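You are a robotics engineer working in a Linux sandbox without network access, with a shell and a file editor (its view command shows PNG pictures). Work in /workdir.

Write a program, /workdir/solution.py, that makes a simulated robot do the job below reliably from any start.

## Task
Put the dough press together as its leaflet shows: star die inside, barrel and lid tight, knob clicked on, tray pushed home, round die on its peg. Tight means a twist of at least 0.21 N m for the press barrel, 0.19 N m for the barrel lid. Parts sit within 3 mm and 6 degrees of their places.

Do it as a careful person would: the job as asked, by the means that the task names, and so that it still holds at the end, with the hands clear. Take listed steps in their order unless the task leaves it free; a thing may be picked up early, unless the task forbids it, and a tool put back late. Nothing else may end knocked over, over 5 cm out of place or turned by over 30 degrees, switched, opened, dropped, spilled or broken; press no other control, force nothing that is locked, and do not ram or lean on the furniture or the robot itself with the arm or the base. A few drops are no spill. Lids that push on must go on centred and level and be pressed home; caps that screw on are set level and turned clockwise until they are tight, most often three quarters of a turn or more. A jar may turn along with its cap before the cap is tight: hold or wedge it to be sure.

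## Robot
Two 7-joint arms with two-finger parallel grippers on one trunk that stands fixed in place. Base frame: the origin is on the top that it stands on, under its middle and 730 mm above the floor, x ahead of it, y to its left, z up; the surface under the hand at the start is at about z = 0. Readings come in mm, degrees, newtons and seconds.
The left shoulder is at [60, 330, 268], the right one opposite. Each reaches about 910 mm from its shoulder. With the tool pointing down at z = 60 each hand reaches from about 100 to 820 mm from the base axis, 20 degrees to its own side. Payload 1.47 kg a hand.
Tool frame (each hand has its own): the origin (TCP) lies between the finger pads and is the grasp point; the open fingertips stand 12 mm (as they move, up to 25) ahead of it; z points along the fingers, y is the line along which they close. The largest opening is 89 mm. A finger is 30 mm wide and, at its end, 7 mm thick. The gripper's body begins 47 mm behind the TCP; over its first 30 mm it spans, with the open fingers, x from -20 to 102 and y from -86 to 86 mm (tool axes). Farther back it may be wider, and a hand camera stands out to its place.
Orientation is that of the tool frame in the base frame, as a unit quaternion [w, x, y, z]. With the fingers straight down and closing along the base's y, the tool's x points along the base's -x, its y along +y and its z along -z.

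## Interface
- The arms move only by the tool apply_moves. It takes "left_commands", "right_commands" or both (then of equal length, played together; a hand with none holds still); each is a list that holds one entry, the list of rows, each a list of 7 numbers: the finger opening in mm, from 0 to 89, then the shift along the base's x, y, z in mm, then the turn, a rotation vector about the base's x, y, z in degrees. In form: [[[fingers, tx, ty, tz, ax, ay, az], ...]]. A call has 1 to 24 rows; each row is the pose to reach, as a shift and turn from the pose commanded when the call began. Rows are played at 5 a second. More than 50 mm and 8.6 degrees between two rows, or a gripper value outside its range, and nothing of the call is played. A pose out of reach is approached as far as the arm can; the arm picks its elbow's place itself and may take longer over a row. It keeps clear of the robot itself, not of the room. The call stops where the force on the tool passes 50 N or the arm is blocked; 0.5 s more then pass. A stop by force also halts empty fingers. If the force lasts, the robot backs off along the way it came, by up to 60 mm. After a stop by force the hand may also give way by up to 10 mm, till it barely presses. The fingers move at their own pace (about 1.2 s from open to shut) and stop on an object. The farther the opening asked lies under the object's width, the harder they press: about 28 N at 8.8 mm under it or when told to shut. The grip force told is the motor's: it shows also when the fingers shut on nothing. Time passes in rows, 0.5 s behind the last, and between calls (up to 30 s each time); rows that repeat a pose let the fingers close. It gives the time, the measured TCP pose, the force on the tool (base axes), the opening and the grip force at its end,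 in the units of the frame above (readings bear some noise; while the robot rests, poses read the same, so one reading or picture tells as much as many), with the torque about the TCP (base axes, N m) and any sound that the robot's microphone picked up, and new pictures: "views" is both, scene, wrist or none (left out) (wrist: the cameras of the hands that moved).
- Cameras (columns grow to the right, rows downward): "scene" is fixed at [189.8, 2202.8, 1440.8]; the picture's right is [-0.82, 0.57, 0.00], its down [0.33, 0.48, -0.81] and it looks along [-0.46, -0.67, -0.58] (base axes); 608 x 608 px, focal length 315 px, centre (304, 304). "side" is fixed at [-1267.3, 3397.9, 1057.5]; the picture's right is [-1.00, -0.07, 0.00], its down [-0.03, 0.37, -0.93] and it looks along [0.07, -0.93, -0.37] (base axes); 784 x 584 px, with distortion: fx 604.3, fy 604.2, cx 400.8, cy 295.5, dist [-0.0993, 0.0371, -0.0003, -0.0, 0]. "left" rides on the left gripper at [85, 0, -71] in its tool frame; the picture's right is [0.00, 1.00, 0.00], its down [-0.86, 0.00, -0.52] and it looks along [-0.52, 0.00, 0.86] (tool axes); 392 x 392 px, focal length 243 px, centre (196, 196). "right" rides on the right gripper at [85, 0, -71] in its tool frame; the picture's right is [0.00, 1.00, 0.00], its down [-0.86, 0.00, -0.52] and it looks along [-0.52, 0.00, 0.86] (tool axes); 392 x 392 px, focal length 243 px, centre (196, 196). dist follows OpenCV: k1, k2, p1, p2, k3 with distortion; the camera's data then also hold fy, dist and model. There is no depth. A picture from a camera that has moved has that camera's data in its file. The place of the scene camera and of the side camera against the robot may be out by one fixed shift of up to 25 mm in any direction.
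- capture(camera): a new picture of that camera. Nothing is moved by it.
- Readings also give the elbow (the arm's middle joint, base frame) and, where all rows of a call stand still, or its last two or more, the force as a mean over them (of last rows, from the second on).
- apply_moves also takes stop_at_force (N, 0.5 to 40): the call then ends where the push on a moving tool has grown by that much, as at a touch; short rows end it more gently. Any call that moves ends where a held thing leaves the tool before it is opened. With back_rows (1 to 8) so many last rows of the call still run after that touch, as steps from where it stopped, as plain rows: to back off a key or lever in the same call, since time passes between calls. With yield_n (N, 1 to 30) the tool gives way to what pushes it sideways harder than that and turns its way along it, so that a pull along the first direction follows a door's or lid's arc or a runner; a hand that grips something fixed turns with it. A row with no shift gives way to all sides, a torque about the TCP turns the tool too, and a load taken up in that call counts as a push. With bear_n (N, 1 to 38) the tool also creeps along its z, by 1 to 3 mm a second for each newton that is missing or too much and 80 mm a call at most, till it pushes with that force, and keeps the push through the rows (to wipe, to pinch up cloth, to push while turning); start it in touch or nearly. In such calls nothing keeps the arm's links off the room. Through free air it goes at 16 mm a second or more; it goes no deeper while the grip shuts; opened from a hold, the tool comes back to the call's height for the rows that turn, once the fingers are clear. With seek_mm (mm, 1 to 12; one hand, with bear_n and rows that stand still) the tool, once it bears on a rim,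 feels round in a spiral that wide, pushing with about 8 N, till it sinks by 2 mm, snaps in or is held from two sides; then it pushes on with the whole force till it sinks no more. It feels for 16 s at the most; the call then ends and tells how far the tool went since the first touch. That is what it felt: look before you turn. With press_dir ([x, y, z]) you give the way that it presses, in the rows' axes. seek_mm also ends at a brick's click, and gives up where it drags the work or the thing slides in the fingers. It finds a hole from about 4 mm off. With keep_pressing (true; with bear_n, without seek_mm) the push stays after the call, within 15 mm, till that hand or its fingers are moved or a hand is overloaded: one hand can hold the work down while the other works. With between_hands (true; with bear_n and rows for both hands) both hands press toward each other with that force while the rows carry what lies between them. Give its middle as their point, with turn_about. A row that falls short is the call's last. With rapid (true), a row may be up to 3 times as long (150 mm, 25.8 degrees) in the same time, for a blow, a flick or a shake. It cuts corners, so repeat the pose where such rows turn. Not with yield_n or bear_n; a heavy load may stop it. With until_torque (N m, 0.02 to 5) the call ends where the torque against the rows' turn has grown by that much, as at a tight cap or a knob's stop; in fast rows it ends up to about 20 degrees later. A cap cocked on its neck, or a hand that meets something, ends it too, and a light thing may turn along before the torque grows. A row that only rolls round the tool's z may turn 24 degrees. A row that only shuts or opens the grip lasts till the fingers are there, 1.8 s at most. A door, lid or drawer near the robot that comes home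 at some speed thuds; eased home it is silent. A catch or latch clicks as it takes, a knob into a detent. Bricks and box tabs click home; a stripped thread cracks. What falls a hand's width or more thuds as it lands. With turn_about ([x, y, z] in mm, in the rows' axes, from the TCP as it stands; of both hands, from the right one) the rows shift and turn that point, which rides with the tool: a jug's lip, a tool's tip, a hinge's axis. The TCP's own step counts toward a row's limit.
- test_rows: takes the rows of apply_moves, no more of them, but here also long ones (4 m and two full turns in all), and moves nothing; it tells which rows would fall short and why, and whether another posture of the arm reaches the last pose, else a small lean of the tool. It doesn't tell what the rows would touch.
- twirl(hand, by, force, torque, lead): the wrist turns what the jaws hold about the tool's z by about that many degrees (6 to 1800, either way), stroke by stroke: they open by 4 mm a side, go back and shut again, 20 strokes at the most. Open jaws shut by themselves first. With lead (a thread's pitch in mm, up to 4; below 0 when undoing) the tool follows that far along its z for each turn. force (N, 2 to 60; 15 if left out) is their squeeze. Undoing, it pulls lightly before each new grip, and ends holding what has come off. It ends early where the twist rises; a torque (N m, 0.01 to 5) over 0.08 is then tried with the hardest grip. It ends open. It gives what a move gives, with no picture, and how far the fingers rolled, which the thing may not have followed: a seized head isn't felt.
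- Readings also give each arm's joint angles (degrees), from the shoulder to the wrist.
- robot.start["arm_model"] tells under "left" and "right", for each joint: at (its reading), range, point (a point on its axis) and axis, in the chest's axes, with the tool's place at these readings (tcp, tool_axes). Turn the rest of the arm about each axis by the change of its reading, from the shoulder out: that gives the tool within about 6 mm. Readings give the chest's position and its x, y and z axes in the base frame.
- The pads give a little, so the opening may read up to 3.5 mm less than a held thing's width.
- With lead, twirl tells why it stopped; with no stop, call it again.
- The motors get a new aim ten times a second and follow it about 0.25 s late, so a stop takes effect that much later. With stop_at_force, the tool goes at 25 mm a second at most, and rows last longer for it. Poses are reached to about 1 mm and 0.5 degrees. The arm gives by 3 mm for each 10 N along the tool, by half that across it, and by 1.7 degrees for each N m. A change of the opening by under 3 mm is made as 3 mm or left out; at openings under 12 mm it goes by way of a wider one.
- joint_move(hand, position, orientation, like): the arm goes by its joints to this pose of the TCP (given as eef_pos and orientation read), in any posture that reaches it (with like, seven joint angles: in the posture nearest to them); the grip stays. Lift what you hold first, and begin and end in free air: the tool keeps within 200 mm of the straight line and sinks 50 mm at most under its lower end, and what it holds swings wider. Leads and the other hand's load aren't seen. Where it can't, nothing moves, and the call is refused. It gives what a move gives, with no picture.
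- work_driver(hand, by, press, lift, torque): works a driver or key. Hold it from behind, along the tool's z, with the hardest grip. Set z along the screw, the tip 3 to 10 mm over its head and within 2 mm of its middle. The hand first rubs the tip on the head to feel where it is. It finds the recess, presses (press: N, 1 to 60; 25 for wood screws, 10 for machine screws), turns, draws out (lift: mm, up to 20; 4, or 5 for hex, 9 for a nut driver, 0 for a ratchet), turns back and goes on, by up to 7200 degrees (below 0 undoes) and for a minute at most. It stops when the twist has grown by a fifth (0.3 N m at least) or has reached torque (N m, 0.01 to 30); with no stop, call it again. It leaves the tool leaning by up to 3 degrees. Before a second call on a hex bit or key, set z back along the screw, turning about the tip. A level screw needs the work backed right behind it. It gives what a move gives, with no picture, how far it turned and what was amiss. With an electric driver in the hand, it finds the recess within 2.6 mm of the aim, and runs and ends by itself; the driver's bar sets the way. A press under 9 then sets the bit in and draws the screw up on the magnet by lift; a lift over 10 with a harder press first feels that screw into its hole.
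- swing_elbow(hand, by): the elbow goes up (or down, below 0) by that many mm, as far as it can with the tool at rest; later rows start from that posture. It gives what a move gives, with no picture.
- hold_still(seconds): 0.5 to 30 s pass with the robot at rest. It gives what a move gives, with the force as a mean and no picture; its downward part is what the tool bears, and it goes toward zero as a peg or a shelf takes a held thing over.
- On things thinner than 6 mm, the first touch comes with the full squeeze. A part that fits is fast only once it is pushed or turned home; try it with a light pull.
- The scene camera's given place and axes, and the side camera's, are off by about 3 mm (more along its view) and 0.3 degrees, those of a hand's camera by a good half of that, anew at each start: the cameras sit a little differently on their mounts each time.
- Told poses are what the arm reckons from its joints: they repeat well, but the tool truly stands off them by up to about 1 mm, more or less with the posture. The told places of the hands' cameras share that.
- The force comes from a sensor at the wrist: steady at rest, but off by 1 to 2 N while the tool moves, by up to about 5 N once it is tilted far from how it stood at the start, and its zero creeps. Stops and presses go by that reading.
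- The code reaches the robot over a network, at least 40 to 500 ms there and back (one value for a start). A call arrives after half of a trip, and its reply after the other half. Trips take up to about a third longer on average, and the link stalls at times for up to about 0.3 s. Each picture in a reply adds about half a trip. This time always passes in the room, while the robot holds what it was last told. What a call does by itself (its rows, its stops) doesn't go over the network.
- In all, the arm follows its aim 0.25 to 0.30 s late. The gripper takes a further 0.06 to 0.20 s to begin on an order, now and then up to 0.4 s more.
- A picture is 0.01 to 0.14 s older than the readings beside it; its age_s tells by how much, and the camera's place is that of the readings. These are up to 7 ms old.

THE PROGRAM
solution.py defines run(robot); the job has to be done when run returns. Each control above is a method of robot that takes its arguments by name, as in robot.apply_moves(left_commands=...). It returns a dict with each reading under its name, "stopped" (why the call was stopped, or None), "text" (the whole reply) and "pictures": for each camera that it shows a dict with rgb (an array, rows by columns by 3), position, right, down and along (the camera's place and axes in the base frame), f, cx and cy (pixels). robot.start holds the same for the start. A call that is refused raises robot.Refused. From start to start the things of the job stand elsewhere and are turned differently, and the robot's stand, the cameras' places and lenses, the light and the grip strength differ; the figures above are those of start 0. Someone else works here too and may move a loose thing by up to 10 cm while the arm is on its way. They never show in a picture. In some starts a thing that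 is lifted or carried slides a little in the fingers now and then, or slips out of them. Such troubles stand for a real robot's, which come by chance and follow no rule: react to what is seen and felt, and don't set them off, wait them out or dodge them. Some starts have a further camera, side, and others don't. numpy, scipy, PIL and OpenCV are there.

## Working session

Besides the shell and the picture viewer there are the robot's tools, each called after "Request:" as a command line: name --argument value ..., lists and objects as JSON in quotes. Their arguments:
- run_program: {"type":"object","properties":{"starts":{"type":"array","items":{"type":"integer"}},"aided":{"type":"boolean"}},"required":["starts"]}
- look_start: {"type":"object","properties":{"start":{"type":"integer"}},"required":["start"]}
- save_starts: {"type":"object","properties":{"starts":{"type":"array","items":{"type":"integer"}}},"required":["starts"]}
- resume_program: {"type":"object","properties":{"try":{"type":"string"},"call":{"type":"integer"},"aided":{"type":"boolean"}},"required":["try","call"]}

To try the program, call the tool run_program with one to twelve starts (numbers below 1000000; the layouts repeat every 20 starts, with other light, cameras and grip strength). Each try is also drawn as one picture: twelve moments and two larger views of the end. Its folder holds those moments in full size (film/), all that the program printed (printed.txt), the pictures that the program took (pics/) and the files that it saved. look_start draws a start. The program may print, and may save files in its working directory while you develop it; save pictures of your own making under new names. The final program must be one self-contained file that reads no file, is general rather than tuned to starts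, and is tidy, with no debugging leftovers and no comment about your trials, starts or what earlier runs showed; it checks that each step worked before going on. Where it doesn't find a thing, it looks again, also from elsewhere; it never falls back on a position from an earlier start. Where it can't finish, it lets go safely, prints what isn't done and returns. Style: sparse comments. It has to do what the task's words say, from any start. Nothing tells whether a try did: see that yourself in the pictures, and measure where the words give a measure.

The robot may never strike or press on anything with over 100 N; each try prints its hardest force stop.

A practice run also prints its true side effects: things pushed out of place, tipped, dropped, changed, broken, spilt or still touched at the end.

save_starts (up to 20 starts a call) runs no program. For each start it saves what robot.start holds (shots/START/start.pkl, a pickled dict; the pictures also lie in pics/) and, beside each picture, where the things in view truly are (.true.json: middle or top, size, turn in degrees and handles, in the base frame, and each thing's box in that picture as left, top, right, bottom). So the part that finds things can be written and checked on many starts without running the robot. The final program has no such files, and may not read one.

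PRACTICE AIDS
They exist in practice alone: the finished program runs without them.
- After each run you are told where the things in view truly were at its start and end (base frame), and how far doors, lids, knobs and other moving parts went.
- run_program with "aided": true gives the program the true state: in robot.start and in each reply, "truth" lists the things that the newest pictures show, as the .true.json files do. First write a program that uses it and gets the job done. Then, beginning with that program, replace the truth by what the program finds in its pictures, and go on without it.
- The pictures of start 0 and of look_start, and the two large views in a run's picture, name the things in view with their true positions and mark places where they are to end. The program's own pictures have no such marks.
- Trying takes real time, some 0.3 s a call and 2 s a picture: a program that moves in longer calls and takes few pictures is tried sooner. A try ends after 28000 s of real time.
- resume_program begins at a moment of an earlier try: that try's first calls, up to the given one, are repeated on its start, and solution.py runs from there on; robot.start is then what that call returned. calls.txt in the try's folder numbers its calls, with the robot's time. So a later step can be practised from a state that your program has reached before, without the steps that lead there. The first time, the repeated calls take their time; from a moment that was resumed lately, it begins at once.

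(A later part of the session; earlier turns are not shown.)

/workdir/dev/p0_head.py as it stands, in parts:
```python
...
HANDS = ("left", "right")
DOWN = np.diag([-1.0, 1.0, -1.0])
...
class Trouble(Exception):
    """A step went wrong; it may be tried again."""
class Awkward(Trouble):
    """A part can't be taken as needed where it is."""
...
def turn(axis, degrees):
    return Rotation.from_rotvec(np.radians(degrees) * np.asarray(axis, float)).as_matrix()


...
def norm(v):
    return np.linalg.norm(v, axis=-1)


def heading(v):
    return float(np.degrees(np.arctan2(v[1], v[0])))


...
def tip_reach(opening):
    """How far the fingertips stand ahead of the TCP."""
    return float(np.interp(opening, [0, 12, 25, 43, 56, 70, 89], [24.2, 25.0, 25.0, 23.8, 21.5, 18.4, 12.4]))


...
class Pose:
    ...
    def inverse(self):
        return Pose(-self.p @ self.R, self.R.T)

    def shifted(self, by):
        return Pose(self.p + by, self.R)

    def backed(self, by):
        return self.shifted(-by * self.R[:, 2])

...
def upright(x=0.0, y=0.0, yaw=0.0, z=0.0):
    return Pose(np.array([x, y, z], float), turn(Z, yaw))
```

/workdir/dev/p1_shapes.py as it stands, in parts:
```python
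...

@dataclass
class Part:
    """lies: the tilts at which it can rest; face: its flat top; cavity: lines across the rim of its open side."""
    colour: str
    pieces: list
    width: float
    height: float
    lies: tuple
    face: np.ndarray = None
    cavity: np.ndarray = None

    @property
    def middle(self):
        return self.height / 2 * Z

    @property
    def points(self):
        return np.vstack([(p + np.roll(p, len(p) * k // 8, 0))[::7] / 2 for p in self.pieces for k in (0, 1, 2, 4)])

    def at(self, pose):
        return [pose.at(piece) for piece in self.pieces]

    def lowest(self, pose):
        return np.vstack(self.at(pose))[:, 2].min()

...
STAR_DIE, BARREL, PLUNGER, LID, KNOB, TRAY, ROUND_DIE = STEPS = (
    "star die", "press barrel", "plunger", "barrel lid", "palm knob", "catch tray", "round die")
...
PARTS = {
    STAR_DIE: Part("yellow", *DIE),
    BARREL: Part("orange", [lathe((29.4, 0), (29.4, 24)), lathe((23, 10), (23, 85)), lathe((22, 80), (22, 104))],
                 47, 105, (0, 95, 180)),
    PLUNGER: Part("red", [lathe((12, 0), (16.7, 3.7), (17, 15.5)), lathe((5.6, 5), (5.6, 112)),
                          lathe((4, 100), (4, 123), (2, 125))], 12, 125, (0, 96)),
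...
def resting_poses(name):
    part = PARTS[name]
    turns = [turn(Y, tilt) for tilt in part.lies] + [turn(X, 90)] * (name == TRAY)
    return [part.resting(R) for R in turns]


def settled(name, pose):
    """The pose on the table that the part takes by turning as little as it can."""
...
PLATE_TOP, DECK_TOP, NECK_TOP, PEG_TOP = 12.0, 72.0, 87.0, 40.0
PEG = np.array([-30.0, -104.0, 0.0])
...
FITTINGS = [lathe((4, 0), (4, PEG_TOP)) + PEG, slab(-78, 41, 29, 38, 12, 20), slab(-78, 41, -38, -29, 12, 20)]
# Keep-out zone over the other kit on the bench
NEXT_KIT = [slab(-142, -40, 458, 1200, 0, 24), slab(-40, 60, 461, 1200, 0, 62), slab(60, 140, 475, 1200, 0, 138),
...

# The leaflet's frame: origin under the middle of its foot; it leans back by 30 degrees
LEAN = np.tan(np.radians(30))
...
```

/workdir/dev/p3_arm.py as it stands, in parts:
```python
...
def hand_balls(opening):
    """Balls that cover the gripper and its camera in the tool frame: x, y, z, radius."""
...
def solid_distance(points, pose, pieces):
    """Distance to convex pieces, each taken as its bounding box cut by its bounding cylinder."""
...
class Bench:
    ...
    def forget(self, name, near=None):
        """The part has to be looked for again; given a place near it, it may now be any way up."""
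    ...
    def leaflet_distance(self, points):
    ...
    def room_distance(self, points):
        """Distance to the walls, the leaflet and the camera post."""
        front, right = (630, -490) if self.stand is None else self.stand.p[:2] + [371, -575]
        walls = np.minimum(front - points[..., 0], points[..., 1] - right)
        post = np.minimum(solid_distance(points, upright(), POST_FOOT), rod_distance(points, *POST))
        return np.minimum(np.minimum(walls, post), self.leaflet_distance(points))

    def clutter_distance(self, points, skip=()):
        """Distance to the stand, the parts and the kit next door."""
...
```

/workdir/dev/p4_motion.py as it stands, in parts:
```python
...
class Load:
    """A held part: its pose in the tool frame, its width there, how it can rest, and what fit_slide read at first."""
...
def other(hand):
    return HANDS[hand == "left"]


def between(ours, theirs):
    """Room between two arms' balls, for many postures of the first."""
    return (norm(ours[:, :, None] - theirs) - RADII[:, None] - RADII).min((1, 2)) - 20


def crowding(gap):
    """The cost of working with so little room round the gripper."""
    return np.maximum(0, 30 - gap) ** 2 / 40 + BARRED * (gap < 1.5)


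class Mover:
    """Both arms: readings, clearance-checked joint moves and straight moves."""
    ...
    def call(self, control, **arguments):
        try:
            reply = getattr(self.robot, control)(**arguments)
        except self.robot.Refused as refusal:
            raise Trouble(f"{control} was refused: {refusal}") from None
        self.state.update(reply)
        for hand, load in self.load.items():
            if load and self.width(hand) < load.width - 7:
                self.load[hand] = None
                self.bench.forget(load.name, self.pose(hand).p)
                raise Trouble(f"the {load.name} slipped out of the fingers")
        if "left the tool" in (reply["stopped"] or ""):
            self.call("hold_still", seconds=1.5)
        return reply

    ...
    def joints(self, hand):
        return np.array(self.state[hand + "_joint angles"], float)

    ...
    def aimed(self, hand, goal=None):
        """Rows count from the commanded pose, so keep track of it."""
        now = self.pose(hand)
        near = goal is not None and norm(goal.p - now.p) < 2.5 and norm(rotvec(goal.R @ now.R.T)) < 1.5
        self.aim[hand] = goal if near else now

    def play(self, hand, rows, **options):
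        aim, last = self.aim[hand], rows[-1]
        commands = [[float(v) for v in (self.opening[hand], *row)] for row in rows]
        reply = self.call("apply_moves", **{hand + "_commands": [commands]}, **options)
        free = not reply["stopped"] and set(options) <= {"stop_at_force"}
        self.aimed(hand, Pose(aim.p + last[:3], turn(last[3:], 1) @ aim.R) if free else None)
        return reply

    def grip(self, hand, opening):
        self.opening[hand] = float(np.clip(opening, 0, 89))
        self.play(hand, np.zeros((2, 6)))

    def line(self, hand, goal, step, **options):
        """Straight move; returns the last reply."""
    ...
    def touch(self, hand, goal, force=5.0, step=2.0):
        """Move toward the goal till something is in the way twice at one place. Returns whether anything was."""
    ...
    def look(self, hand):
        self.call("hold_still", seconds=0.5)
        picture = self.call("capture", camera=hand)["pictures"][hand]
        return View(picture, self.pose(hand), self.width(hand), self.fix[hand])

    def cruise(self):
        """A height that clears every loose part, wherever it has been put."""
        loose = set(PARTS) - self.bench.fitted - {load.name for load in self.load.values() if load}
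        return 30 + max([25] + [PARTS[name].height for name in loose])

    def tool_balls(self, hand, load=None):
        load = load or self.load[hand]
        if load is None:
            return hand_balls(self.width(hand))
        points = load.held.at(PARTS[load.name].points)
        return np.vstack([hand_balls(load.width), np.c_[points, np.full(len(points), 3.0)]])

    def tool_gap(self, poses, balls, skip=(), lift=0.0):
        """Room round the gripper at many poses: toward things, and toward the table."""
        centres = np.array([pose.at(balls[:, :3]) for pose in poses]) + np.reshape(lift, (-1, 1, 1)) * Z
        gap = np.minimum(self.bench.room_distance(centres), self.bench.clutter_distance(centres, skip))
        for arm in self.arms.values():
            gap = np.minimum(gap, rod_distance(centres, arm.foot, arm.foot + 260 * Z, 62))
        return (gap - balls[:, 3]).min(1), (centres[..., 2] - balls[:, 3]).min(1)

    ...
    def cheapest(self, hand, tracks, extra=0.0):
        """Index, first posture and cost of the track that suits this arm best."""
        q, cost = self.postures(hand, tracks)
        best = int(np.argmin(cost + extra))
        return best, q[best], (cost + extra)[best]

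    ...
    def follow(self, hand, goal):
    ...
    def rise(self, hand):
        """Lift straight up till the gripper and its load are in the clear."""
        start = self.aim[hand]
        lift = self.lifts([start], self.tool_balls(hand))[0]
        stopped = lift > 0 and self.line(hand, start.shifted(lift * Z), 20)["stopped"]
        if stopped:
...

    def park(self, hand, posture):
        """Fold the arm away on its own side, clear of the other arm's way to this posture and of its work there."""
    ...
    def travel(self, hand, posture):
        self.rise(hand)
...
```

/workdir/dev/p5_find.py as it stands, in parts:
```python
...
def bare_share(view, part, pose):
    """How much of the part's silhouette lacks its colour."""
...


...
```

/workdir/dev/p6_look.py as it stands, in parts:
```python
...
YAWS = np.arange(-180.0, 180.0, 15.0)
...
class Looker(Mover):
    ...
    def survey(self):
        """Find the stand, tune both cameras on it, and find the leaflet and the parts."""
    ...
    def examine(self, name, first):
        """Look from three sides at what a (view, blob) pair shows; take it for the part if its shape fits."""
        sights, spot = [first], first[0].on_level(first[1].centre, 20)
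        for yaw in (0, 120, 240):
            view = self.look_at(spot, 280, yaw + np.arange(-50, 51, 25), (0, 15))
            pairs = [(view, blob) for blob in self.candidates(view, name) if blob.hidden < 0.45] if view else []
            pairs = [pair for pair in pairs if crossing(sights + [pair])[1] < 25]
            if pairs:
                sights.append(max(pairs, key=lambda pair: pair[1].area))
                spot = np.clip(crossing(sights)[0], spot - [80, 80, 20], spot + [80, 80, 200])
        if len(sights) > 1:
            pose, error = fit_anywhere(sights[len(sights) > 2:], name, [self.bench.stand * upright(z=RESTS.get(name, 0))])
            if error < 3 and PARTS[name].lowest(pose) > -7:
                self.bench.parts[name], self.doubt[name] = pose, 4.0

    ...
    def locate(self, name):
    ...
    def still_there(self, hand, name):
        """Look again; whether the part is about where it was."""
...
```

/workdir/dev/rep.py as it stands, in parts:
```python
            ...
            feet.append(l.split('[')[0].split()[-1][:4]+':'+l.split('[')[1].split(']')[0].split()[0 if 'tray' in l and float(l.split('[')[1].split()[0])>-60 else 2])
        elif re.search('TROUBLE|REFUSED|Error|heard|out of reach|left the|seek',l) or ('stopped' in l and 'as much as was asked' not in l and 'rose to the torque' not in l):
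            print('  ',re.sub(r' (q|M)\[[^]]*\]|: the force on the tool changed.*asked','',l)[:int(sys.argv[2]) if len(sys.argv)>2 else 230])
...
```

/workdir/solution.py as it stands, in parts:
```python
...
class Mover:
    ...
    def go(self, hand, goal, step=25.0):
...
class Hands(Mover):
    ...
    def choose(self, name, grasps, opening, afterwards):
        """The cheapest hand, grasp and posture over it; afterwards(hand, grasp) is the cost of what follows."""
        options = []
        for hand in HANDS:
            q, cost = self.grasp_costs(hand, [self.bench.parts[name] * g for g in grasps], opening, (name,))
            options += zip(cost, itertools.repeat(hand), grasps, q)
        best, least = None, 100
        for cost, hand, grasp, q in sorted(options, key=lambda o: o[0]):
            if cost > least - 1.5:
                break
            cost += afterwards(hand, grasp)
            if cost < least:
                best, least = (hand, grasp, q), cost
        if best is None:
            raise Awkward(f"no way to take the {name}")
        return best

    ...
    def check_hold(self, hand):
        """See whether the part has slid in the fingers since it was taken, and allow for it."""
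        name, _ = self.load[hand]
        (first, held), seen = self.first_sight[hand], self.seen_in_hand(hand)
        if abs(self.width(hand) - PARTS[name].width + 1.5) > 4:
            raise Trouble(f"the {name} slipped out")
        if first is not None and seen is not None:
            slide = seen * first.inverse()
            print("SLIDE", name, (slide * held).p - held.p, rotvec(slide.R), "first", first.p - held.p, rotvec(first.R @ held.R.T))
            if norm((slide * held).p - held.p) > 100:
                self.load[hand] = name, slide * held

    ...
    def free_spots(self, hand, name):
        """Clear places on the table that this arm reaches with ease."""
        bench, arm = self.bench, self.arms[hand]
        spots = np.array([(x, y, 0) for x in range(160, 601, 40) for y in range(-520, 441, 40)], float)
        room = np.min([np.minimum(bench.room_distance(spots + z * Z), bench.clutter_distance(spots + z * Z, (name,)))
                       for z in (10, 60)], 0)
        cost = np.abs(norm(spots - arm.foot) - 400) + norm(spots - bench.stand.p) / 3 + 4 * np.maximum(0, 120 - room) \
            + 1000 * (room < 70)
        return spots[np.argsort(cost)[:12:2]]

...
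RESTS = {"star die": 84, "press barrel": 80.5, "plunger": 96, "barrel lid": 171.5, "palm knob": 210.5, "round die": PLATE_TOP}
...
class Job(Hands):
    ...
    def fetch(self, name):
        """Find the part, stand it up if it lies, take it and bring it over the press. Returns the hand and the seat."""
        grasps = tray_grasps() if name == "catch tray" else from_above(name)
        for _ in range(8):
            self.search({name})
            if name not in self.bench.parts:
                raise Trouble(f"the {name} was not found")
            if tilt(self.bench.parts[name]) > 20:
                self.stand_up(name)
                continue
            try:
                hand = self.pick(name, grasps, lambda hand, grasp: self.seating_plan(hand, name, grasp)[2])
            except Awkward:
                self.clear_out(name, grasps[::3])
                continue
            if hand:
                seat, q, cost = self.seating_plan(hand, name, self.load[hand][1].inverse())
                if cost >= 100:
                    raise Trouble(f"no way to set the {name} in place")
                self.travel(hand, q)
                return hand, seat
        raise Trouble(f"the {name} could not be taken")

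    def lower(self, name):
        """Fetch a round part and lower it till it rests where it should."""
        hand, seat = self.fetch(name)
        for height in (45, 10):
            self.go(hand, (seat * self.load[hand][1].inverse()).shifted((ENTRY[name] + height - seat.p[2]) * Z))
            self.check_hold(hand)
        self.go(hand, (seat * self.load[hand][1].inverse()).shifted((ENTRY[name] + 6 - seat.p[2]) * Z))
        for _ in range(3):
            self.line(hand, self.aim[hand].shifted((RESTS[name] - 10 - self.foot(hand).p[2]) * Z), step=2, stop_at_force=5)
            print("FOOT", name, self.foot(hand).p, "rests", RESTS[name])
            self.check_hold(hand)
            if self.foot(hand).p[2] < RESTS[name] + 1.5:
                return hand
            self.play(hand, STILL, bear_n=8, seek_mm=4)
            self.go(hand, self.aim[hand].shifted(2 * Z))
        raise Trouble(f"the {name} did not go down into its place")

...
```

```bash
cd /workdir/dev && python3 - <<'E'
s=open('p6_look.py').read()
s=s.replace('''            if bench.leaflet is not None and bench.leaflet_distance(sight).min() < -6 \\
                    and not any(norm(sight - view.camera.p + view.camera.p - bench.stand.at([0, 0, z])).min() < 25
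                                for z in range(80, 240, 20)):
''','''            if bench.leaflet is not None and bench.leaflet_distance(sight).min() < -6:
''')
s=s.replace("[self.bench.stand * upright(z=RESTS.get(name, 0))])","[self.bench.stand * SEATS[name].pose()])")
open('p6_look.py','w').write(s)
s=open('p1_shapes.py').read()
s=s.replace('''# Keep-out zone''','''# Keep-out zone''')
s=s.replace('''# The leaflet's frame''','''
@dataclass
class Seat:
    """Where a part's foot ends up in the stand's frame.

    entry: the foot's height where the part first meets the press; proud: how far it stands out till it is turned
    or pressed; feeler: the opening with which the fingertips can feel its top."""
    x: float
    y: float
    z: float
    entry: float
    proud: float = 0.0
    feeler: float = 0.0

    def pose(self, yaw=0.0):
        return upright(self.x, self.y, yaw, self.z)


SEATS = {STAR_DIE: Seat(0, 0, 84, NECK_TOP), BARREL: Seat(0, 0, 75, 96, 5.5, 34), PLUNGER: Seat(0, 0, 96, 180),
         LID: Seat(0, 0, 166, 221, 5.5, 30), KNOB: Seat(0, 0, 209, 221, 1.5), TRAY: Seat(-22, 0, PLATE_TOP, 20),
         ROUND_DIE: Seat(*PEG[:2], PLATE_TOP, PEG_TOP, 0, 18)}

# The leaflet's frame''')
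open('p1_shapes.py','w').write(s)
E
cat > p7_hands.py <<'E'


# Picking up and setting down

LEANS = (0, 15, -15, 30, -30, 45, -45, 56, -56)
GRIP = 14.0


@dataclass
class Grasp(Pose):
    """The tool's pose in a part's frame, the part's width there, and how little the grasp is liked."""
    width: float
    cost: float = 0.0

    @property
    def opening(self):
        return max(self.width + 12, 30)


def tips_at(tips, R, width, cost=0.0):
    return Grasp(tips - tip_reach(width) * R[:, 2], R, width, cost)


def holds(name, pose):
    """For a part in this pose: its width between the fingers, the lines they can close along, and spots for the pads."""
    part, up = PARTS[name], pose.R[2]
    if name == TRAY and abs(up[1]) > 0.7:
        return part.height, [Z], [part.middle + [x, 20 * np.sign(up[1]), 0] for x in (42, -42)]
    if name == TRAY:
        return part.width, [Y], [part.middle + x * X for x in (0, 32, -32)]
    lines = [turn(Z, heading(up) + spin) @ Y for spin in range(0, 180, 15)]
    lines = [line for line in lines if abs(line @ up) < 0.3]
    if name == BARREL and pose.tilt > 135:
        return 59, lines, [12 * Z]
    return part.width, lines, [height * Z for height in {BARREL: (56, 80), PLUNGER: (60, 85)}.get(name, [part.height / 2])]


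def free_grasps(name, pose, rest, leans=LEANS):
    """Grasps that keep the fingertips off the ground both in this pose and in that resting pose."""
    width, lines, spots = holds(name, pose)
    grounds = [(p.R[2], PARTS[name].lowest(p) - p.p[2]) for p in (pose, rest)]
    grasps = []
    for y, spot, lean in itertools.product(lines, spots, leans):
        z = turn(y, lean) @ np.cross(y, np.cross(y, pose.R[2]))
        z /= norm(z)
        x = np.cross(y, z)
        if any(z @ up > -0.45 for up, _ in grounds):
            continue
        room = [min(((spot + u * x) @ up - level - 3 - 15 * abs(x @ up) - (width / 2 + 13) * abs(y @ up)) / -(z @ up)
                    for up, level in grounds) for u in (0, 9, -9)]
        deepest, u = max(zip(np.minimum(room, 14), (0, 9, -9)), key=lambda option: option[0] - abs(option[1]) / 9)
        for depth, roll in itertools.product([deepest, 4][:int(deepest > -1) + int(deepest > 9)], (1, -1)):
            grasps.append(tips_at(spot + u * x + depth * z, np.c_[roll * x, roll * y, z], width,
                                  (14 - depth) / 3 + abs(lean) / 30))
    return grasps


def gripper_gap(first, second):
    """Room between two grippers that hold one part by these grasps, as one comes and as the other goes."""
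    ours, theirs = hand_balls(first.opening), hand_balls(second.opening)
    return min((norm(first.backed(a).at(ours[:, :3])[:, None] - second.backed(b).at(theirs[:, :3]))
                - ours[:, 3:] - theirs[:, 3]).min() for a, b in ((0, 0), (0, 15), (0, 35), (15, 0), (35, 0)))


class Hands(Looker):
    def descents(self, hand, poses, opening, skip=(), load=None):
        """For tool poses near things: the posture over each, and the cost of going straight down from there."""
        balls = hand_balls(opening)
        q, cost = np.zeros((len(poses), 7)), np.full(len(poses), 2 * BARRED)
        things, table = self.tool_gap(poses, balls, skip)
        clear = np.nonzero((things >= 1.5) & (table >= 0.5))[0]
        if len(clear):
            poses = [poses[k] for k in clear]
            lifts = self.lifts(poses, self.tool_balls(hand, load), 35) if load else self.lifts(poses, balls, 110)
            things = np.min([self.tool_gap(poses, balls, skip, share * lifts)[0] for share in (0, 0.1, 0.25, 0.5, 0.75, 1)], 0)
            q[clear], cost[clear] = self.postures(hand, [[pose.shifted(lift * Z), pose] for pose, lift in zip(poses, lifts)])
            cost[clear] += crowding(things)
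        return q, cost

    def choose(self, name, grasps, afterwards):
        """The cheapest hand, grasp and posture over it; afterwards(hand, grasp) is the cost of what follows."""
        pose, options, best, least = self.bench.parts[name], [], None, BARRED
        for grasp in list(grasps):
            balls = hand_balls(grasp.opening)
            way = (pose * grasp).at(balls[:, :3]) + LIFTS[:6, None, None] * Z
            if (solid_distance(way, pose, PARTS[name].pieces) - balls[:, 3]).min() < 0.5:
                grasps = [g for g in grasps if g is not grasp]
        for hand in HANDS if grasps else ():
            q, cost = self.descents(hand, [pose * grasp for grasp in grasps], grasps[0].opening, [name])
            options += zip(cost + [grasp.cost for grasp in grasps], itertools.repeat(hand), grasps, q)
        for k, (cost, hand, grasp, q) in enumerate(sorted(options, key=lambda option: option[0])):
            if cost > least - 1.5 or best and k > 40:
                break
            cost += afterwards(hand, grasp)
            if cost < least:
                best, least = (hand, grasp, q), cost
        if best is None:
            raise Awkward(f"there was no way to take the {name}")
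        return best

    def close_on(self, hand, goal, grasp):
        """Move in to the goal and shut the fingers. Returns whether they now hold something of the right width."""
        if self.touch(hand, goal, 8, 5):
            return False
        self.grip(hand, grasp.width - GRIP)
        return abs(self.width(hand) - grasp.width + 1.5) < 4

    def pick(self, name, grasps, afterwards):
        """Take the part by one of these grasps and lift it. Returns the hand, or None where it has to be sought anew."""
        part, bench = PARTS[name], self.bench
        hand, grasp, q = self.choose(name, grasps, afterwards)
        self.travel(hand, q)
        self.grip(hand, grasp.opening)
        if not self.still_there(hand, name):
            return None
        self.go(hand, (bench.parts[name] * grasp).shifted(55 * Z))
        if not self.still_there(hand, name):
            return None
        pose = bench.parts[name]
        self.go(hand, (pose * grasp).shifted(50 * Z))
        view = self.close_on(hand, pose * grasp, grasp) and self.look(hand)
        if not view or bare_share(view, part, pose) > 0.6:
            self.grip(hand, grasp.opening + 6)
            self.go(hand, (pose * grasp).shifted(55 * Z))
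            bench.forget(name)
            self.whim += 2
            return None
        held = view.tool.inverse() * bench.parts.pop(name)
        held.p[1] = grasp.inverse().p[1]
        sag = None if name == PLUNGER else fit_slide(view, part, view.tool * held)
        self.load[hand] = Load(name, held, self.width(hand), settled(name, pose), sag)
        x, y, z = (bench.stand.inverse() * pose).at(part.points).T
        under_deck = x[(x > -38) & (x < 41) & (np.abs(y) < 46) & (z < DECK_TOP - 10)]
        if len(under_deck) and x.min() < -38:
            self.touch(hand, self.aim[hand].shifted(Z - (under_deck.max() + 42) * bench.stand.R[:, 0]), 12, 4)
        self.rise(hand)
        return hand

    def check_hold(self, hand):
        """See whether the part has slid in the fingers since it was taken, and allow for it."""
        load, view = self.load[hand], self.look(hand)
        sag = None if load.sag is None else fit_slide(view, PARTS[load.name], view.tool * load.held)
        if sag is not None and abs(sag - load.sag) > 2:
            load.held = load.held.shifted((load.sag - sag) * view.tool.R[2])

    def let_go(self, hand, pose):
        """Open the fingers and leave the part in this pose."""
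        load, self.load[hand] = self.load[hand], None
        self.bench.parts[load.name], self.doubt[load.name] = pose, 3.0
        self.grip(hand, max(load.width + 14, 30))

    def free_spots(self, hand, name):
        """Clear places on the table that this arm reaches with ease."""
        bench, arm = self.bench, self.arms[hand]
        spots = np.array([(x, y, 0) for x in range(200, 601, 40) for y in range(-520, 441, 40)], float)
        room = np.min([np.minimum(bench.room_distance(spots + z * Z), bench.clutter_distance(spots + z * Z, [name]))
                       for z in (10, 60)], 0)
        cost = np.abs(norm(spots - arm.foot) - 400) + norm(spots - bench.stand.p) / 3 + 4 * np.maximum(0, 130 - room) \
            + 1000 * (room < 75)
        return spots[np.argsort(cost)[:12:2]]

    def set_down_plan(self, hand, load, then=()):
        """The best place to rest the load so that one of the grasps in then can take it again.

        Returns its pose there, a posture over it, and the cost."""
        places = [upright(*spot[:2], yaw) * load.rest for spot in self.free_spots(hand, load.name) for yaw in YAWS[::2]]
        poses = [place * load.held.inverse() for place in places]
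        q, cost = self.descents(hand, poses, max(load.width + 14, 30), [load.name], load)
        cost += np.arange(len(places)) // 12 / 4
        if then:
            cost += np.min([self.descents(hand, [place * g for place in places], g.opening, [load.name])[1] for g in then], 0)
        best = int(np.argmin(cost))
        return places[best], q[best], cost[best]

    def set_down(self, hand, then=()):
        load = self.load[hand]
        place, q, cost = self.set_down_plan(hand, load, then)
        if cost >= BARRED:
            place, q, cost = self.set_down_plan(hand, load)
        if cost >= BARRED:
            raise Trouble(f"there was no place to set the {load.name} down")
        self.travel(hand, q)
        goal = place * load.held.inverse()
        self.go(hand, goal.shifted(25 * Z))
        self.touch(hand, goal.shifted(-14 * Z))
        self.let_go(hand, place)
        self.go(hand, self.aim[hand].backed(50).shifted(10 * Z))

    def move(self, name, rest, then=()):
        """Take the part and set it on a free spot in this resting pose."""
        grasps = free_grasps(name, self.bench.parts[name], rest)
        hand = self.pick(name, grasps, lambda hand, g: self.set_down_plan(hand, Load(name, g.inverse(), g.width, rest))[2])
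        if hand:
            self.load[hand].rest = rest
            self.set_down(hand, then)

    def meeting(self, giver, first, seconds):
        """Where the hands can meet in the air: the part's pose, the taker's grasp and each arm's posture before it."""
        taker, options = other(giver), []
        spots = [np.array([x, y, z]) for x in (250, 330) for y in (-120, 0, 120) for z in (250, 340)]
        turns = [turn(Z, 90 * self.arms[taker].inward + swing) @ turn(Y, pitch) @ turn(Z, roll)
                 for swing in (-25, 25) for pitch in (90, 130) for roll in range(0, 360, 45)]
        for second in seconds:
            places = [Pose(spot, R) * second.inverse() for spot in spots for R in turns]
            q, cost = {}, np.array([place.p[2] / 100 for place in places])
            for hand, grasp in ((giver, first), (taker, second)):
                tracks = [[(place * grasp).backed(80), place * grasp] for place in places]
                q[hand], strain = self.postures(hand, tracks)
                for poses in zip(*tracks):
                    cost += strain / 2 + crowding(self.tool_gap(poses, hand_balls(grasp.opening))[0] - ROOM)
            for k in np.argsort(cost)[:20]:
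                if between(self.arms[giver].balls(q[giver][k]), self.arms[taker].balls(q[taker][k])[0])[0] > ROOM:
                    options.append((cost[k], places[k], second, {hand: q[hand][k] for hand in HANDS}))
        cost, *plan = min(options, key=lambda option: option[0], default=[BARRED])
        if cost >= BARRED:
            raise Trouble("there was no place for the hands to meet")
        return plan

    def turn_over(self, name, then):
        """Take a part that lies the wrong way up, pass it to the other hand and set it on its foot."""
        pose, seconds = self.bench.parts[name], free_grasps(name, upright(), upright(), (0,))

        def partners(grasp):
            merits = [min(gripper_gap(grasp, second), 12) - second.cost / 3 for second in seconds]
            return [seconds[k] for k in np.argsort(merits)[:-3:-1] if merits[k] > 1]

        giver = self.pick(name, free_grasps(name, pose, pose, LEANS[:5]), lambda _, grasp: BARRED * (not partners(grasp)))
        if not giver:
            return
        taker, load = other(giver), self.load[giver]
        first = load.held.inverse()
        first = Grasp(first.p, first.R, load.width)
        place, second, postures = self.meeting(giver, first, partners(first))
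        self.travel(giver, postures[giver])
        self.grip(taker, second.opening + 4)
        self.follow(taker, postures[taker])
        self.go(giver, place * first)
        self.go(taker, (place * second).backed(40))
        if not self.close_on(taker, place * second, second):
            self.grip(taker, second.opening + 4)
            self.go(taker, (place * second).backed(80))
            raise Trouble(f"the {name} could not be passed to the other hand")
        self.load = {giver: None, taker: Load(name, second.inverse(), self.width(taker), upright())}
        self.grip(giver, first.opening)
        self.go(giver, (place * first).backed(80))
        self.go(taker, (place * second).backed(80))
        self.set_down(taker, then)

    def straighten(self, name, then):
        """Bring the part a step nearer to standing on its foot where one of the grasps in then can take it."""
        pose = self.bench.parts[name]
        rest = settled(name, pose)
        try:
            if pose.tilt > 115 or name == TRAY and abs(pose.R[2, 1]) > 0.7:
                self.turn_over(name, then)
            else:
                self.move(name, upright(), then)
        except Awkward:
            if rest.tilt < 1:
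                raise
            self.move(name, rest, free_grasps(name, rest, upright(), (40, -40))[:4])
E
cat > p8_job.py <<'E'


# The job

# Heights of the fingertips over a round part's foot as it is put in place
TIPS = {STAR_DIE: [4.5], BARREL: [62, 80], PLUNGER: [92], LID: [3], KNOB: [4], ROUND_DIE: [2.5]}
# Where the tray's middle is along its rails as it is set on the plate, and how far its ends are from the middle
MOUTH, TRAY_END = -120.0, 56.0


def seating_grasps(name):
    """Grasps by which the part can be put in place: from above, or across the tray with the fingertips over the rails."""
    width = PARTS[name].width
    if name != TRAY:
        return [tips_at(height * Z, turn(Z, yaw) @ DOWN, width, 3 * k) for k, height in enumerate(TIPS[name]) for yaw in YAWS]
    grasps = []
    for end, x, lean, roll in itertools.product((0, 180), (-38, -28, -18), (-10, 0, 10, 20, 30), (0, 180)):
        tips = turn(Z, end) @ [x, 0, 11 + 15 * abs(np.sin(np.radians(lean)))]
        grasps.append(tips_at(tips, turn(Z, end) @ turn(Y, -lean) @ DOWN @ turn(Z, roll), width))
    return grasps


class Job(Hands):
    def foot(self, hand):
        """The pose of the held part in the stand's frame."""
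        return self.bench.stand.inverse() * self.pose(hand) * self.load[hand].held

    def seating_plan(self, hand, load):
        """How best to bring the load to its seat: its pose at the end, a posture to begin from, and the cost."""
        if load.name == TRAY:
            return self.sliding_plan(hand, load)
        seat, grasp = SEATS[load.name], load.held.inverse()
        places = [self.bench.stand * seat.pose(yaw) for yaw in YAWS]
        poses = [place * grasp for place in places]
        balls = hand_balls(max(load.width + 14, 30))
        things = self.tool_gap(poses, balls[balls[:, 2] < -15], [load.name])[0]
        lift = max(seat.entry + 35, self.cruise() + 5) - seat.z
        best, q, cost = self.cheapest(hand, [[pose.shifted(lift * Z), pose] for pose in poses], crowding(things))
        return places[best], q, cost

    def sliding_plan(self, hand, load):
        """The tray is slid in as far as the gripper has room, if it can be till the plate bears it."""
        grasp, stops = load.held.inverse(), np.linspace(MOUTH, SEATS[TRAY].x, 34)
        yaw = 180 * (grasp.at(tip_reach(load.width) * Z)[0] > 0)
        places = [self.bench.stand * upright(x, 0, yaw, PLATE_TOP) for x in stops]
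        poses = [place * grasp for place in places]
        balls = hand_balls(load.width + 14)
        balls[balls[:, 2] < -30, 3] += 2.5
        room = np.minimum.accumulate(self.tool_gap(poses, balls, [TRAY])[0])
        last = max(int((room > 0.5).sum()) - 1, 0)
        q, cost = self.descents(hand, poses[:1], load.width, [TRAY], load)
        cost = cost[0] + self.postures(hand, [[poses[0], poses[last]]])[1][0] / 2
        return places[last], q[0], cost + (len(stops) - last) / 8 + 2 * max(0, -76 - stops[last]) + BARRED * (last < 3)

    def fetch(self, name):
        """Find the part, set it right if need be, take it and bring it to the press. Returns the hand and its goal."""
        grasps = seating_grasps(name)
        for _ in range(10):
            try:
                if self.locate(name).tilt > 3:
                    raise Awkward(f"the {name} does not stand on its foot")
                hand = self.pick(name, grasps, lambda h, g: self.seating_plan(h, Load(name, g.inverse(), g.width, upright()))[2])
            except Awkward:
                self.straighten(name, grasps[::len(grasps) // 8])
                continue
            if hand:
                place, q, cost = self.seating_plan(hand, self.load[hand])
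                if cost >= BARRED:
                    raise Trouble(f"there was no way to put the {name} in place")
                self.travel(hand, q)
                self.check_hold(hand)
                return hand, place
        raise Trouble(f"the {name} could not be taken")

    def lower(self, name):
        """Fetch a round part and lower it till it rests where it should. Returns the hand, which has let go."""
        (hand, place), seat = self.fetch(name), SEATS[name]
        load = self.load[hand]
        self.go(hand, (place * load.held.inverse()).shifted((seat.entry + 18 - seat.z) * Z))
        for _ in range(3):
            self.touch(hand, self.aim[hand].shifted((seat.z - 12 - self.foot(hand).p[2]) * Z))
            self.check_hold(hand)
            if self.foot(hand).p[2] < seat.z + seat.proud + (15 if name == PLUNGER else 2):
                self.let_go(hand, place)
                return hand
            self.play(hand, np.zeros((3, 6)), bear_n=8, seek_mm=5)
            self.go(hand, self.aim[hand].shifted(2 * Z))
        raise Trouble(f"the {name} did not go down into its place")

    def feel(self, hand, top, R, opening):
        """Touch down with the fingertips on this point of the stand's frame. Returns how far over it they stopped."""
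        goal = tips_at(self.bench.stand.at(top), R, opening)
        self.go(hand, Pose(np.r_[self.aim[hand].p[:2], goal.p[2] + 22], self.aim[hand].R))
        self.grip(hand, opening)
        self.go(hand, goal.shifted(18 * Z))
        self.touch(hand, goal.shifted(-6 * Z), step=1.5)
        return self.pose(hand).p[2] - goal.p[2]

    def standing_out(self, hand, name):
        """How far a round part's top stands over its place."""
        seat, axes = SEATS[name], self.aim[hand].R
        R = turn(Z, heading(axes[:, 1]) - 90) @ DOWN
        return self.feel(hand, seat.pose().at(PARTS[name].height * Z), R, seat.feeler)

    def conclude(self, hand, name, fault):
        """Take the hand away, and count the part as fitted unless there is a fault."""
        self.go(hand, self.aim[hand].shifted(25 * Z))
        if fault:
            self.bench.forget(name, self.pose(hand).p)
            raise Trouble(f"the {name} {fault}")
        self.bench.fitted.add(name)

    def drop_in(self, name):
        hand = self.lower(name)
        self.conclude(hand, name, abs(self.standing_out(hand, name)) > 2.2 and "does not sit in its place")

    def twirl(self, hand, by, **options):
        text = self.call("twirl", hand=hand, by=by, force=15, lead=float(np.copysign(3, by)), **options)["text"]
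        self.aimed(hand)
        self.opening[hand] = self.width(hand)
        return text

    def screw_on(self, name):
        hand = self.lower(name)
        grasp, opening = self.aim[hand], self.opening[hand]
        tight = any("rose to the torque" in self.twirl(hand, 1100, torque=0.35) for _ in range(2))
        fault = abs(self.standing_out(hand, name)) > 2.2 or not tight
        if fault:
            self.go(hand, self.aim[hand].shifted(5 * Z))
            self.grip(hand, opening)
            self.touch(hand, grasp.shifted(-3 * Z))
            self.twirl(hand, -900)
            self.grip(hand, opening)
        self.conclude(hand, name, fault and "did not screw down tight")

    def click_on(self, name):
        hand, clicked = self.lower(name), False
        height = self.standing_out(hand, name)
        for force in (33, 40):
            if not clicked and height > -3:
                heard = "snap" in self.line(hand, self.aim[hand].shifted(-30 * Z), 1.5, stop_at_force=force)["text"]
                before, height = height, self.standing_out(hand, name)
                clicked = heard or before - height > 0.7
        self.conclude(hand, name, (abs(height) > 2.2 or height > 0.8 and not clicked) and "did not click on")

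    def push_home(self, x):
        """Push the tray, its middle now at x, to its stop with shut fingertips. Returns the hand and how far it is out."""
        stand, options = self.bench.stand, []

        def behind(x, lean, roll):
            R = stand.R @ turn(Y, -lean) @ DOWN
            return tips_at(stand.at([x - TRAY_END, 0, 20]) + 15 * R[:, 0], R @ turn(Z, roll), 0)

        for hand, first, last, roll in itertools.product(HANDS, (-10, 0, 10, 20), (10, 20, 27), (0, 180)):
            poses = [behind(*step, roll) for step in np.linspace([x - 12, first], [SEATS[TRAY].x + 5, last], 6)]
            q, cost = self.descents(hand, poses[:1], 0, [TRAY])
            things = self.tool_gap(poses, hand_balls(0)[hand_balls(0)[:, 2] < -15], [TRAY])[0].min()
            cost = cost[0] + crowding(things) + self.postures(hand, [poses[::5]])[1][0] + 3 * (hand in self.parked)
            options.append((cost, hand, q[0], poses))
        cost, hand, q, poses = min(options, key=lambda option: option[0])
        if cost >= BARRED:
            raise Trouble("there was no room to push the tray home")
        self.travel(hand, q)
        self.grip(hand, 0)
        self.go(hand, poses[0].shifted(35 * Z))
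        if self.touch(hand, poses[0], step=4):
            return hand, np.inf
        self.touch(hand, poses[-1], 8, 3)
        tool = stand.inverse() * self.pose(hand)
        short = SEATS[TRAY].x - TRAY_END - tool.at([[s, 0, tip_reach(0)] for s in (15, -15)])[:, 0].max()
        self.go(hand, self.aim[hand].shifted(-5 * stand.R[:, 0]))
        if abs(short) > 3:
            return hand, abs(short)
        rim = SEATS[TRAY].pose().at([-TRAY_END, 0, PARTS[TRAY].height])
        return hand, max(abs(short), abs(self.feel(hand, rim, poses[-1].R, 0)))

    def slide_in(self, name):
        stand = self.bench.stand
        pose = stand.inverse() * self.locate(name)
        on_rails = pose.p[0] > -84 and abs(pose.p[1]) < 4 and abs(pose.p[2] - PLATE_TOP) < 3 and pose.tilt < 4
        if not on_rails or abs(pose.R[1, 0]) > 0.1:
            hand, place = self.fetch(name)
            goal, way = place * self.load[hand].held.inverse(), stand.R[:, 0]
            mouth = goal.shifted((MOUTH - (place.p - stand.p) @ way) * way)
            self.go(hand, mouth.shifted(22 * Z))
            self.touch(hand, mouth.shifted(-12 * Z))
            self.check_hold(hand)
            if self.foot(hand).p[2] > PLATE_TOP + 4:
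                raise Trouble("the tray did not go down between its rails")
            self.go(hand, self.aim[hand].shifted(Z))
            self.touch(hand, Pose(np.r_[goal.p[:2], self.aim[hand].p[2]], goal.R), 8, 3)
            pose = self.foot(hand)
            if pose.p[0] < min((place.p - stand.p) @ way - 5, -80):
                raise Trouble("the tray caught on its rails")
            self.let_go(hand, stand * pose)
            self.go(hand, self.aim[hand].backed(35))
        hand, out = self.push_home(pose.p[0])
        self.bench.parts[name] = stand * SEATS[name].pose()
        self.conclude(hand, name, out > 2.5 and "is not home")

    def recover(self):
        """After trouble: put down what is held, to be looked at anew, and plan a little differently from now on."""
        self.whim += 2
        self.call("hold_still", seconds=2.0)
        for hand in HANDS:
            self.aimed(hand)
        for hand, load in list(self.load.items()):
            if load:
                self.set_down(hand)
                self.bench.forget(load.name, self.pose(hand).p)

    def fit(self, name):
        step = {BARREL: self.screw_on, LID: self.screw_on, KNOB: self.click_on, TRAY: self.slide_in}.get(name, self.drop_in)
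        troubles, self.whim = [], 0.0
        while len(troubles) < 7 and sum(isinstance(trouble, Missing) for trouble in troubles) < 2:
            try:
                if troubles:
                    self.recover()
                return step(name)
            except Trouble as trouble:
                troubles.append(trouble)
        raise troubles[-1]

    def withdraw(self):
        """Leave nothing in the hands, and take them out of the way."""
        for hand in HANDS:
            for _ in range(3):
                try:
                    self.aimed(hand)
                    if self.load[hand]:
                        self.put_away(hand)
                    self.park(hand, self.joints(other(hand)))
                    break
                except Trouble:
                    self.whim += 2

    def put_away(self, hand):
        try:
            self.set_down(hand)
        except Trouble:
            if self.load[hand]:
                self.touch(hand, self.aim[hand].shifted(-self.aim[hand].p[2] * Z), step=4)
                self.let_go(hand, self.pose(hand) * self.load[hand].held)


def run(robot):
    job = Job(robot)
    try:
        job.survey()
        for name in STEPS:
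            job.fit(name)
    except Trouble as trouble:
        print(f"Stopped, as {trouble}. Not fitted: {', '.join(name for name in STEPS if name not in job.bench.fitted)}.")
    job.withdraw()
E
cat > dbg.py <<'E'


import pickle as _pk, time as _time
np.set_printoptions(suppress=True,linewidth=200,precision=1)
_print=print; _LOG=open('log.txt','w')
def print(*a,**k):
    _print(*a,file=_LOG,flush=True)
    if str(a[0]).startswith('Stopped'): _print(*a)
SHOTS=[]; TRUTH={}; NCALL=[0]
class _Robot:
    def __init__(s,r): s.r=r; s.start=r.start; s.Refused=r.Refused; s.job=None
    def __getattr__(s,control):
        def f(**a):
            import sys
            self=s.job
            fr=sys._getframe(2); names=[]
            while fr and len(names)<5 and fr.f_code.co_name not in('run','<module>'):
                if fr.f_code.co_name not in('play','<genexpr>','<lambda>','look','line','w','call'): names.append(fr.f_code.co_name)
                fr=fr.f_back
            where='<'.join(names)
            try: r=getattr(s.r,control)(**a)
            except s.Refused as e:
                print('REFUSED',where,e); raise
            self.state.update(r); NCALL[0]+=1
            if r.get('truth'): TRUTH.update({o['name']:o for o in r['truth']})
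            h=a.get('hand') or a.get('camera') or ('left' if 'left_commands' in a else 'right' if 'right_commands' in a else None)
            if control=='capture':
                L=self.load[h]
                SHOTS.append(dict(r['pictures'][h],hand=h,tag=where,pose=(self.pose(h).p,self.pose(h).R),st={k:v for k,v in self.state.items() if k not in('pictures','arm_model','text')},
                  fix=self.fix[h] and (self.fix[h].p,self.fix[h].R),load=L and (L.name,L.held.p,L.held.R),truth=r.get('truth'),call=NCALL[0],
                  leaflet=self.bench.leaflet and (self.bench.leaflet.p,self.bench.leaflet.R),
                  stand=self.bench.stand and (self.bench.stand.p,self.bench.stand.R),parts={n:(p.p,p.R) for n,p in self.bench.parts.items()}))
                note=''
                if L and r.get('truth'):
                    n=L.name; T=self.pose(h); P=T*L.held
                    for o in r['truth']:
                        if o['name']==n: note=f" HELD {n} off(tool) {(np.array(o['centre'])-P.at(PARTS[n].middle))@T.R} tilt {o['tilt']} vs {P.tilt:.0f}"
                print(f'{NCALL[0]} shot{len(SHOTS)-1} {h} {where}'+note)
            elif control=='hold_still':
                if 'heard' in r['text']: print('heard while still',[l for l in r['text'].split('\n') if 'heard' in l])
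            elif h:
                known=('clock','left_','right_','chest','head pan','left joints','right joints','hardest press','stops so far')
                extra=[l for l in r['text'].split('\n') if not l.startswith(known)]
                opt={k:v for k,v in a.items() if k not in('hand','position','orientation','like') and 'commands' not in k}
                P=self.pose(h)
                print(f"{NCALL[0]} t{r['clock']} {h[0]} {where} {opt or ''} p{P.p} tilt{np.degrees(np.arccos(np.clip(-P.R[2,2],-1,1))):.1f} F{np.array(r[h+'_force'])} M{r[h+'_moment']} w{self.width(h)}/{r[h+'_finger_force']} q{self.joints(h).round().astype(int).tolist()}"+(f" like-err{np.abs(self.joints(h)-a['like']).max():.0f}" if 'like' in a else '')+(' !! '+' | '.join(extra) if extra else ''))
            return r
        return f
_init=Mover.__init__
def _i(self,robot):
    robot=_Robot(robot); robot.job=self; _init(self,robot)
Mover.__init__=_i
_ti=Trouble.__init__
def _t(self,*a): _ti(self,*a); print('TROUBLE',type(self).__name__,*a)
Trouble.__init__=_t
def _wrap(cls,name,show):
    f=getattr(cls,name)
    def w(self,*a,**k):
        t=_time.process_time(); r=f(self,*a,**k); m=show(self,a,r)
        if m is not None: print(name.upper(),m,f'cpu{_time.process_time()-t:.1f}')
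        return r
    setattr(cls,name,w)
def _cmp(self,n):
    p=self.bench.parts.get(n); o=TRUTH.get(n)
    return f"{n} {p and p.at(PARTS[n].middle)} tilt {p and round(p.tilt)} truth {o and (o['centre'],o['tilt'])}"
_wrap(Job,'feel',lambda s,a,r:f'{r:.1f}')
_wrap(Job,'push_home',lambda s,a,r:f'from {a[0]:.1f} out {r[1]:.1f}')
_wrap(Job,'foot',lambda s,a,r:f'{s.load[a[0]].name} {r.p}')
_wrap(Job,'examine',lambda s,a,r:_cmp(s,a[0]))
_wrap(Job,'choose',lambda s,a,r:_cmp(s,a[0])+f' {r[0]} n{len(a[1])}')
_wrap(Job,'route',lambda s,a,r:f'{len(r)}' if len(r)>1 else None)
_wrap(Job,'meeting',lambda s,a,r:f'{r[0].p}')
_wrap(Job,'survey',lambda s,a,r:f'{s.bench.stand.p} {heading(s.bench.stand.R[:,0]):.2f} leaflet {s.bench.leaflet and s.bench.leaflet.p} {s.doubt}')
_fs=fit_slide
def fit_slide(*a):
    r=_fs(*a); print('SLIDE',r); return r
def _save():
    _pk.dump(SHOTS,open('shots.pkl','wb'))
_run=run
def run(robot):
    t=_time.process_time()
    try: _run(robot)
    except Exception as e:
        import traceback; print(traceback.format_exc()); _print('EXC',repr(e)[:150])
    finally:
        _save(); print('cpu',round(_time.process_time()-t),'calls',NCALL[0])
E
cat > feas.py <<'E'
exec(open('/workdir/dev/common.py').read())
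import time
SH={0:(0,-100),3:(0,-200),6:(0,50),9:(-50,0),10:(-50,-50),11:(0,-100),12:(-100,0),13:(-50,50),14:(0,-100),15:(-50,50),16:(-50,-50)}
def setup(i):
    class R: start=pickle.load(open(f'/workdir/shots/{i}/start.pkl','rb'))
    j=Job(R); T={}
    for f in glob.glob(f'/workdir/shots/{i}/pics/*.true.json'): T.update({o['name']:o for o in json.load(open(f))['things']})
    j.bench.stand=upright(*(np.array([370,30])+SH.get(i,(0,0))))
    c=T['dough press leaflet']['centre']; j.bench.leaflet=upright(c[0]-96.5,c[1])
    for n in PARTS:
        if n not in T: print('missing',n); continue
        o=T[n]; x,y,_=o['centre']
        j.bench.parts[n]=upright(x,y,o['yaw'])*resting_poses(n)[1] if o['tilt']>45 else upright(x,y,o['yaw']+90)
    return j
class Done(Exception): pass
def dry(j,n,log):
    """plan fetch without moving"""
    G=seating_grasps(n); then=G[::len(G)//8]
    def pick(name,grasps,aft):
        h,g,q=j.choose(name,grasps,aft); pose=j.bench.parts[name]
        c=j.descents(h,[pose*g],g.opening,[name])[1][0]; lean=np.degrees(np.arccos(-(pose*g).R[2,2]))
        log.append(f"{h[0]}{lean:.0f}:{c:.0f}+{aft(h,g):.0f}")
        j.load[h]=Load(name,g.inverse(),g.width,settled(name,j.bench.parts.pop(name))); return h
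    def set_down(h,then=()):
        L=j.load[h]; p,q,c=j.set_down_plan(h,L,then); log.append(f'down{c:.0f}'); j.bench.parts[L.name]=p; j.load[h]=None
    def meeting(*a):
        r=Job.meeting(j,*a); log.append(f'meet{r[0].p.round()}'); h=other(a[0]); j.load={a[0]:None,h:Load(n,r[1].inverse(),r[1].width,upright())}; set_down(h,then); raise Done
    j.pick,j.set_down,j.meeting=pick,set_down,meeting
    for _ in range(4):
        try:
            if j.bench.parts[n].tilt>3: raise Awkward()
            h=j.pick(n,G,lambda h,g:j.seating_plan(h,Load(n,g.inverse(),g.width,upright()))[2])
            if n==TRAY: log.append(f'to{(j.seating_plan(h,j.load[h])[0].p-j.bench.stand.p)[0]:.0f}')
            j.load[h]=None; return True
        except Awkward:
            try: j.straighten(n,then)
            except Done: pass
            except Trouble as e: log.append('FAIL '+str(e)); j.load={h:None for h in HANDS}; return False
if __name__=='__main__':
  for i in map(int,sys.argv[1:]):
    j=setup(i); out=[]; t=time.time()
    for n in PARTS:
        if n not in j.bench.parts: continue
        log=[]; dry(j,n,log)
        out.append(n.split()[-1][:4]+' '+' '.join(log)); j.bench.parts[n]=j.bench.stand*SEATS[n].pose(); j.bench.fitted.add(n)
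    print(i,' | '.join(out),f'{time.time()-t:.0f}s',flush=True)
E
export OMP_NUM_THREADS=1 OPENBLAS_NUM_THREADS=1; (timeout 560 python3 feas.py 0 1 2 3 4 5 6 7 8 9 > /tmp/f1 2>&1 &  timeout 560 python3 feas.py 10 11 12 13 14 15 16 17 18 19 > /tmp/f2 2>&1; wait); cat /tmp/f1 /tmp/f2
```

```text
0 die l0:1+0 | barr r47:10+2 down2 r0:0+1 | plun l0:16+0 | lid l0:0+4 | knob r0:2+1 | tray l10:1+2 to-52 | die l0:1+11 8s
/workdir/dev/feas.py:21: RuntimeWarning: invalid value encountered in arccos
  c=j.descents(h,[pose*g],g.opening,[name])[1][0]; lean=np.degrees(np.arccos(-(pose*g).R[2,2]))
1 die rnan:1+0 | barr r47:1+3 down3 r0:0+0 | plun r0:6+0 | lid rnan:1+4 | knob l0:0+0 | tray l0:2+4 to-61 | die r0:2+7 8s
2 die r0:0+0 | barr l47:4+1 down2 l0:0+0 | plun l0:0+0 | lid r0:1+4 | knob l0:1+0 | tray r20:2+5 to-67 | die r0:1+7 8s
3 die r0:1+1 | barr r47:1+1 down1 r0:0+1 | plun l0:0+0 | lid l0:2+4 | knob r45:1+1 down1 r0:0+1 | tray l10:3+5 to-40 | die r0:3+9 16s
missing palm knob
4 die r0:0+0 | barr l15:0+1 down3 l45:1+3 down3 l0:1+0 | plun l0:0+0 | lid lnan:0+4 | tray l30:7+7 to-55 | die l0:7+7 8s
5 die r0:0+0 | barr l15:0+1 down3 l45:2+1 down2 r0:0+0 | plun r0:0+0 | lid l0:0+4 | knob l0:0+0 | tray r0:2+3 to-61 | die l0:0+10 17s
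6 die rnan:1+0 | barr l47:1+1 down2 l0:0+0 | plun l0:0+0 | lid l0:2+4 | knob l0:1+0 | tray r30:4+2 to-22 | die l0:0+10 11s
7 die l0:1+0 | barr r47:2+1 down1 r0:0+0 | plun r0:0+0 | lid r0:0+4 | knob lnan:2+0 | tray r10:2+3 to-61 | die l0:0+10 9s
missing palm knob
missing round die
8 die r0:0+0 | barr l47:2+1 down2 l0:0+0 | plun l45:2+1 down1 l0:0+0 | lid l0:2+4 | tray l10:1+5 to-61 11s
missing palm knob
missing round die
9 die lnan:0+0 | barr r15:1+1 down3 r47:1+2 down3 r0:1+1 | plun l0:0+0 | lid l0:5+4 | tray r10:6+29 to-84 11s
10 die r0:1+0 | barr r21:20+1 down2 l45:2+2 down3 l0:1+0 | plun r0:0+0 | lid r0:0+4 | knob l0:3+0 | tray l0:2+30 to-81 | die l0:0+12 9s
/workdir/dev/feas.py:21: RuntimeWarning: invalid value encountered in arccos
  c=j.descents(h,[pose*g],g.opening,[name])[1][0]; lean=np.degrees(np.arccos(-(pose*g).R[2,2]))
11 die rnan:0+0 | barr r33:2+1 down4 r47:2+1 down2 r0:1+0 | plun r0:1+0 | lid rnan:0+4 | knob r0:0+0 | tray l20:1+2 to-31 | die r0:1+8 14s
missing star die
missing palm knob
missing round die
12 barr r47:5+2 down2 r0:1+0 | plun r0:0+0 | lid l0:2+4 | tray l30:9+1 down2 l10:2+27 to-81 8s
13 die r0:0+0 | barr l47:1+1 down2 l0:0+0 | plun l0:0+0 | lid l30:5+1 down2 l0:1+4 | knob l0:1+0 | tray r10:2+3 to-52 | die r0:8+7 12s
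missing round die
14 die l0:4+0 | barr r47:2+1 down2 r0:0+1 | plun l0:0+0 | lid l0:2+4 | knob r45:1+1 down1 r0:0+1 | tray l30:6+2 to-22 10s
15 die l0:2+0 | barr r47:1+3 down5 r0:2+0 | plun r0:0+0 | lid l0:1+4 | knob r0:0+0 | tray r0:7+3 to-61 | die r0:5+7 8s
16 die r0:1+0 | barr r21:2+0 down4 r47:4+1 down2 r0:0+0 | plun l0:0+0 | lid r0:1+4 | knob l0:3+0 | tray l20:10+42 to-87 | die l0:1+12 11s
17 die l0:6+0 | barr l15:2+0 down2 l47:2+1 down2 l0:0+0 | plun l0:0+0 | lid r0:2+4 | knob l0:0+0 | tray r10:3+3 to-61 | die l0:0+10 10s
missing star die
missing round die
18 barr r47:1+2 down2 r0:0+0 | plun l0:0+0 | lid l30:4+1 down1 l0:0+4 | knob r0:0+0 | tray r10:1+3 to-61 8s
missing round die
19 die r0:0+0 | barr l47:15+1 down2 l0:0+0 | plun l0:0+0 | lid l0:0+4 | knob r0:3+0 | tray r10:2+3 to-61 5s
```

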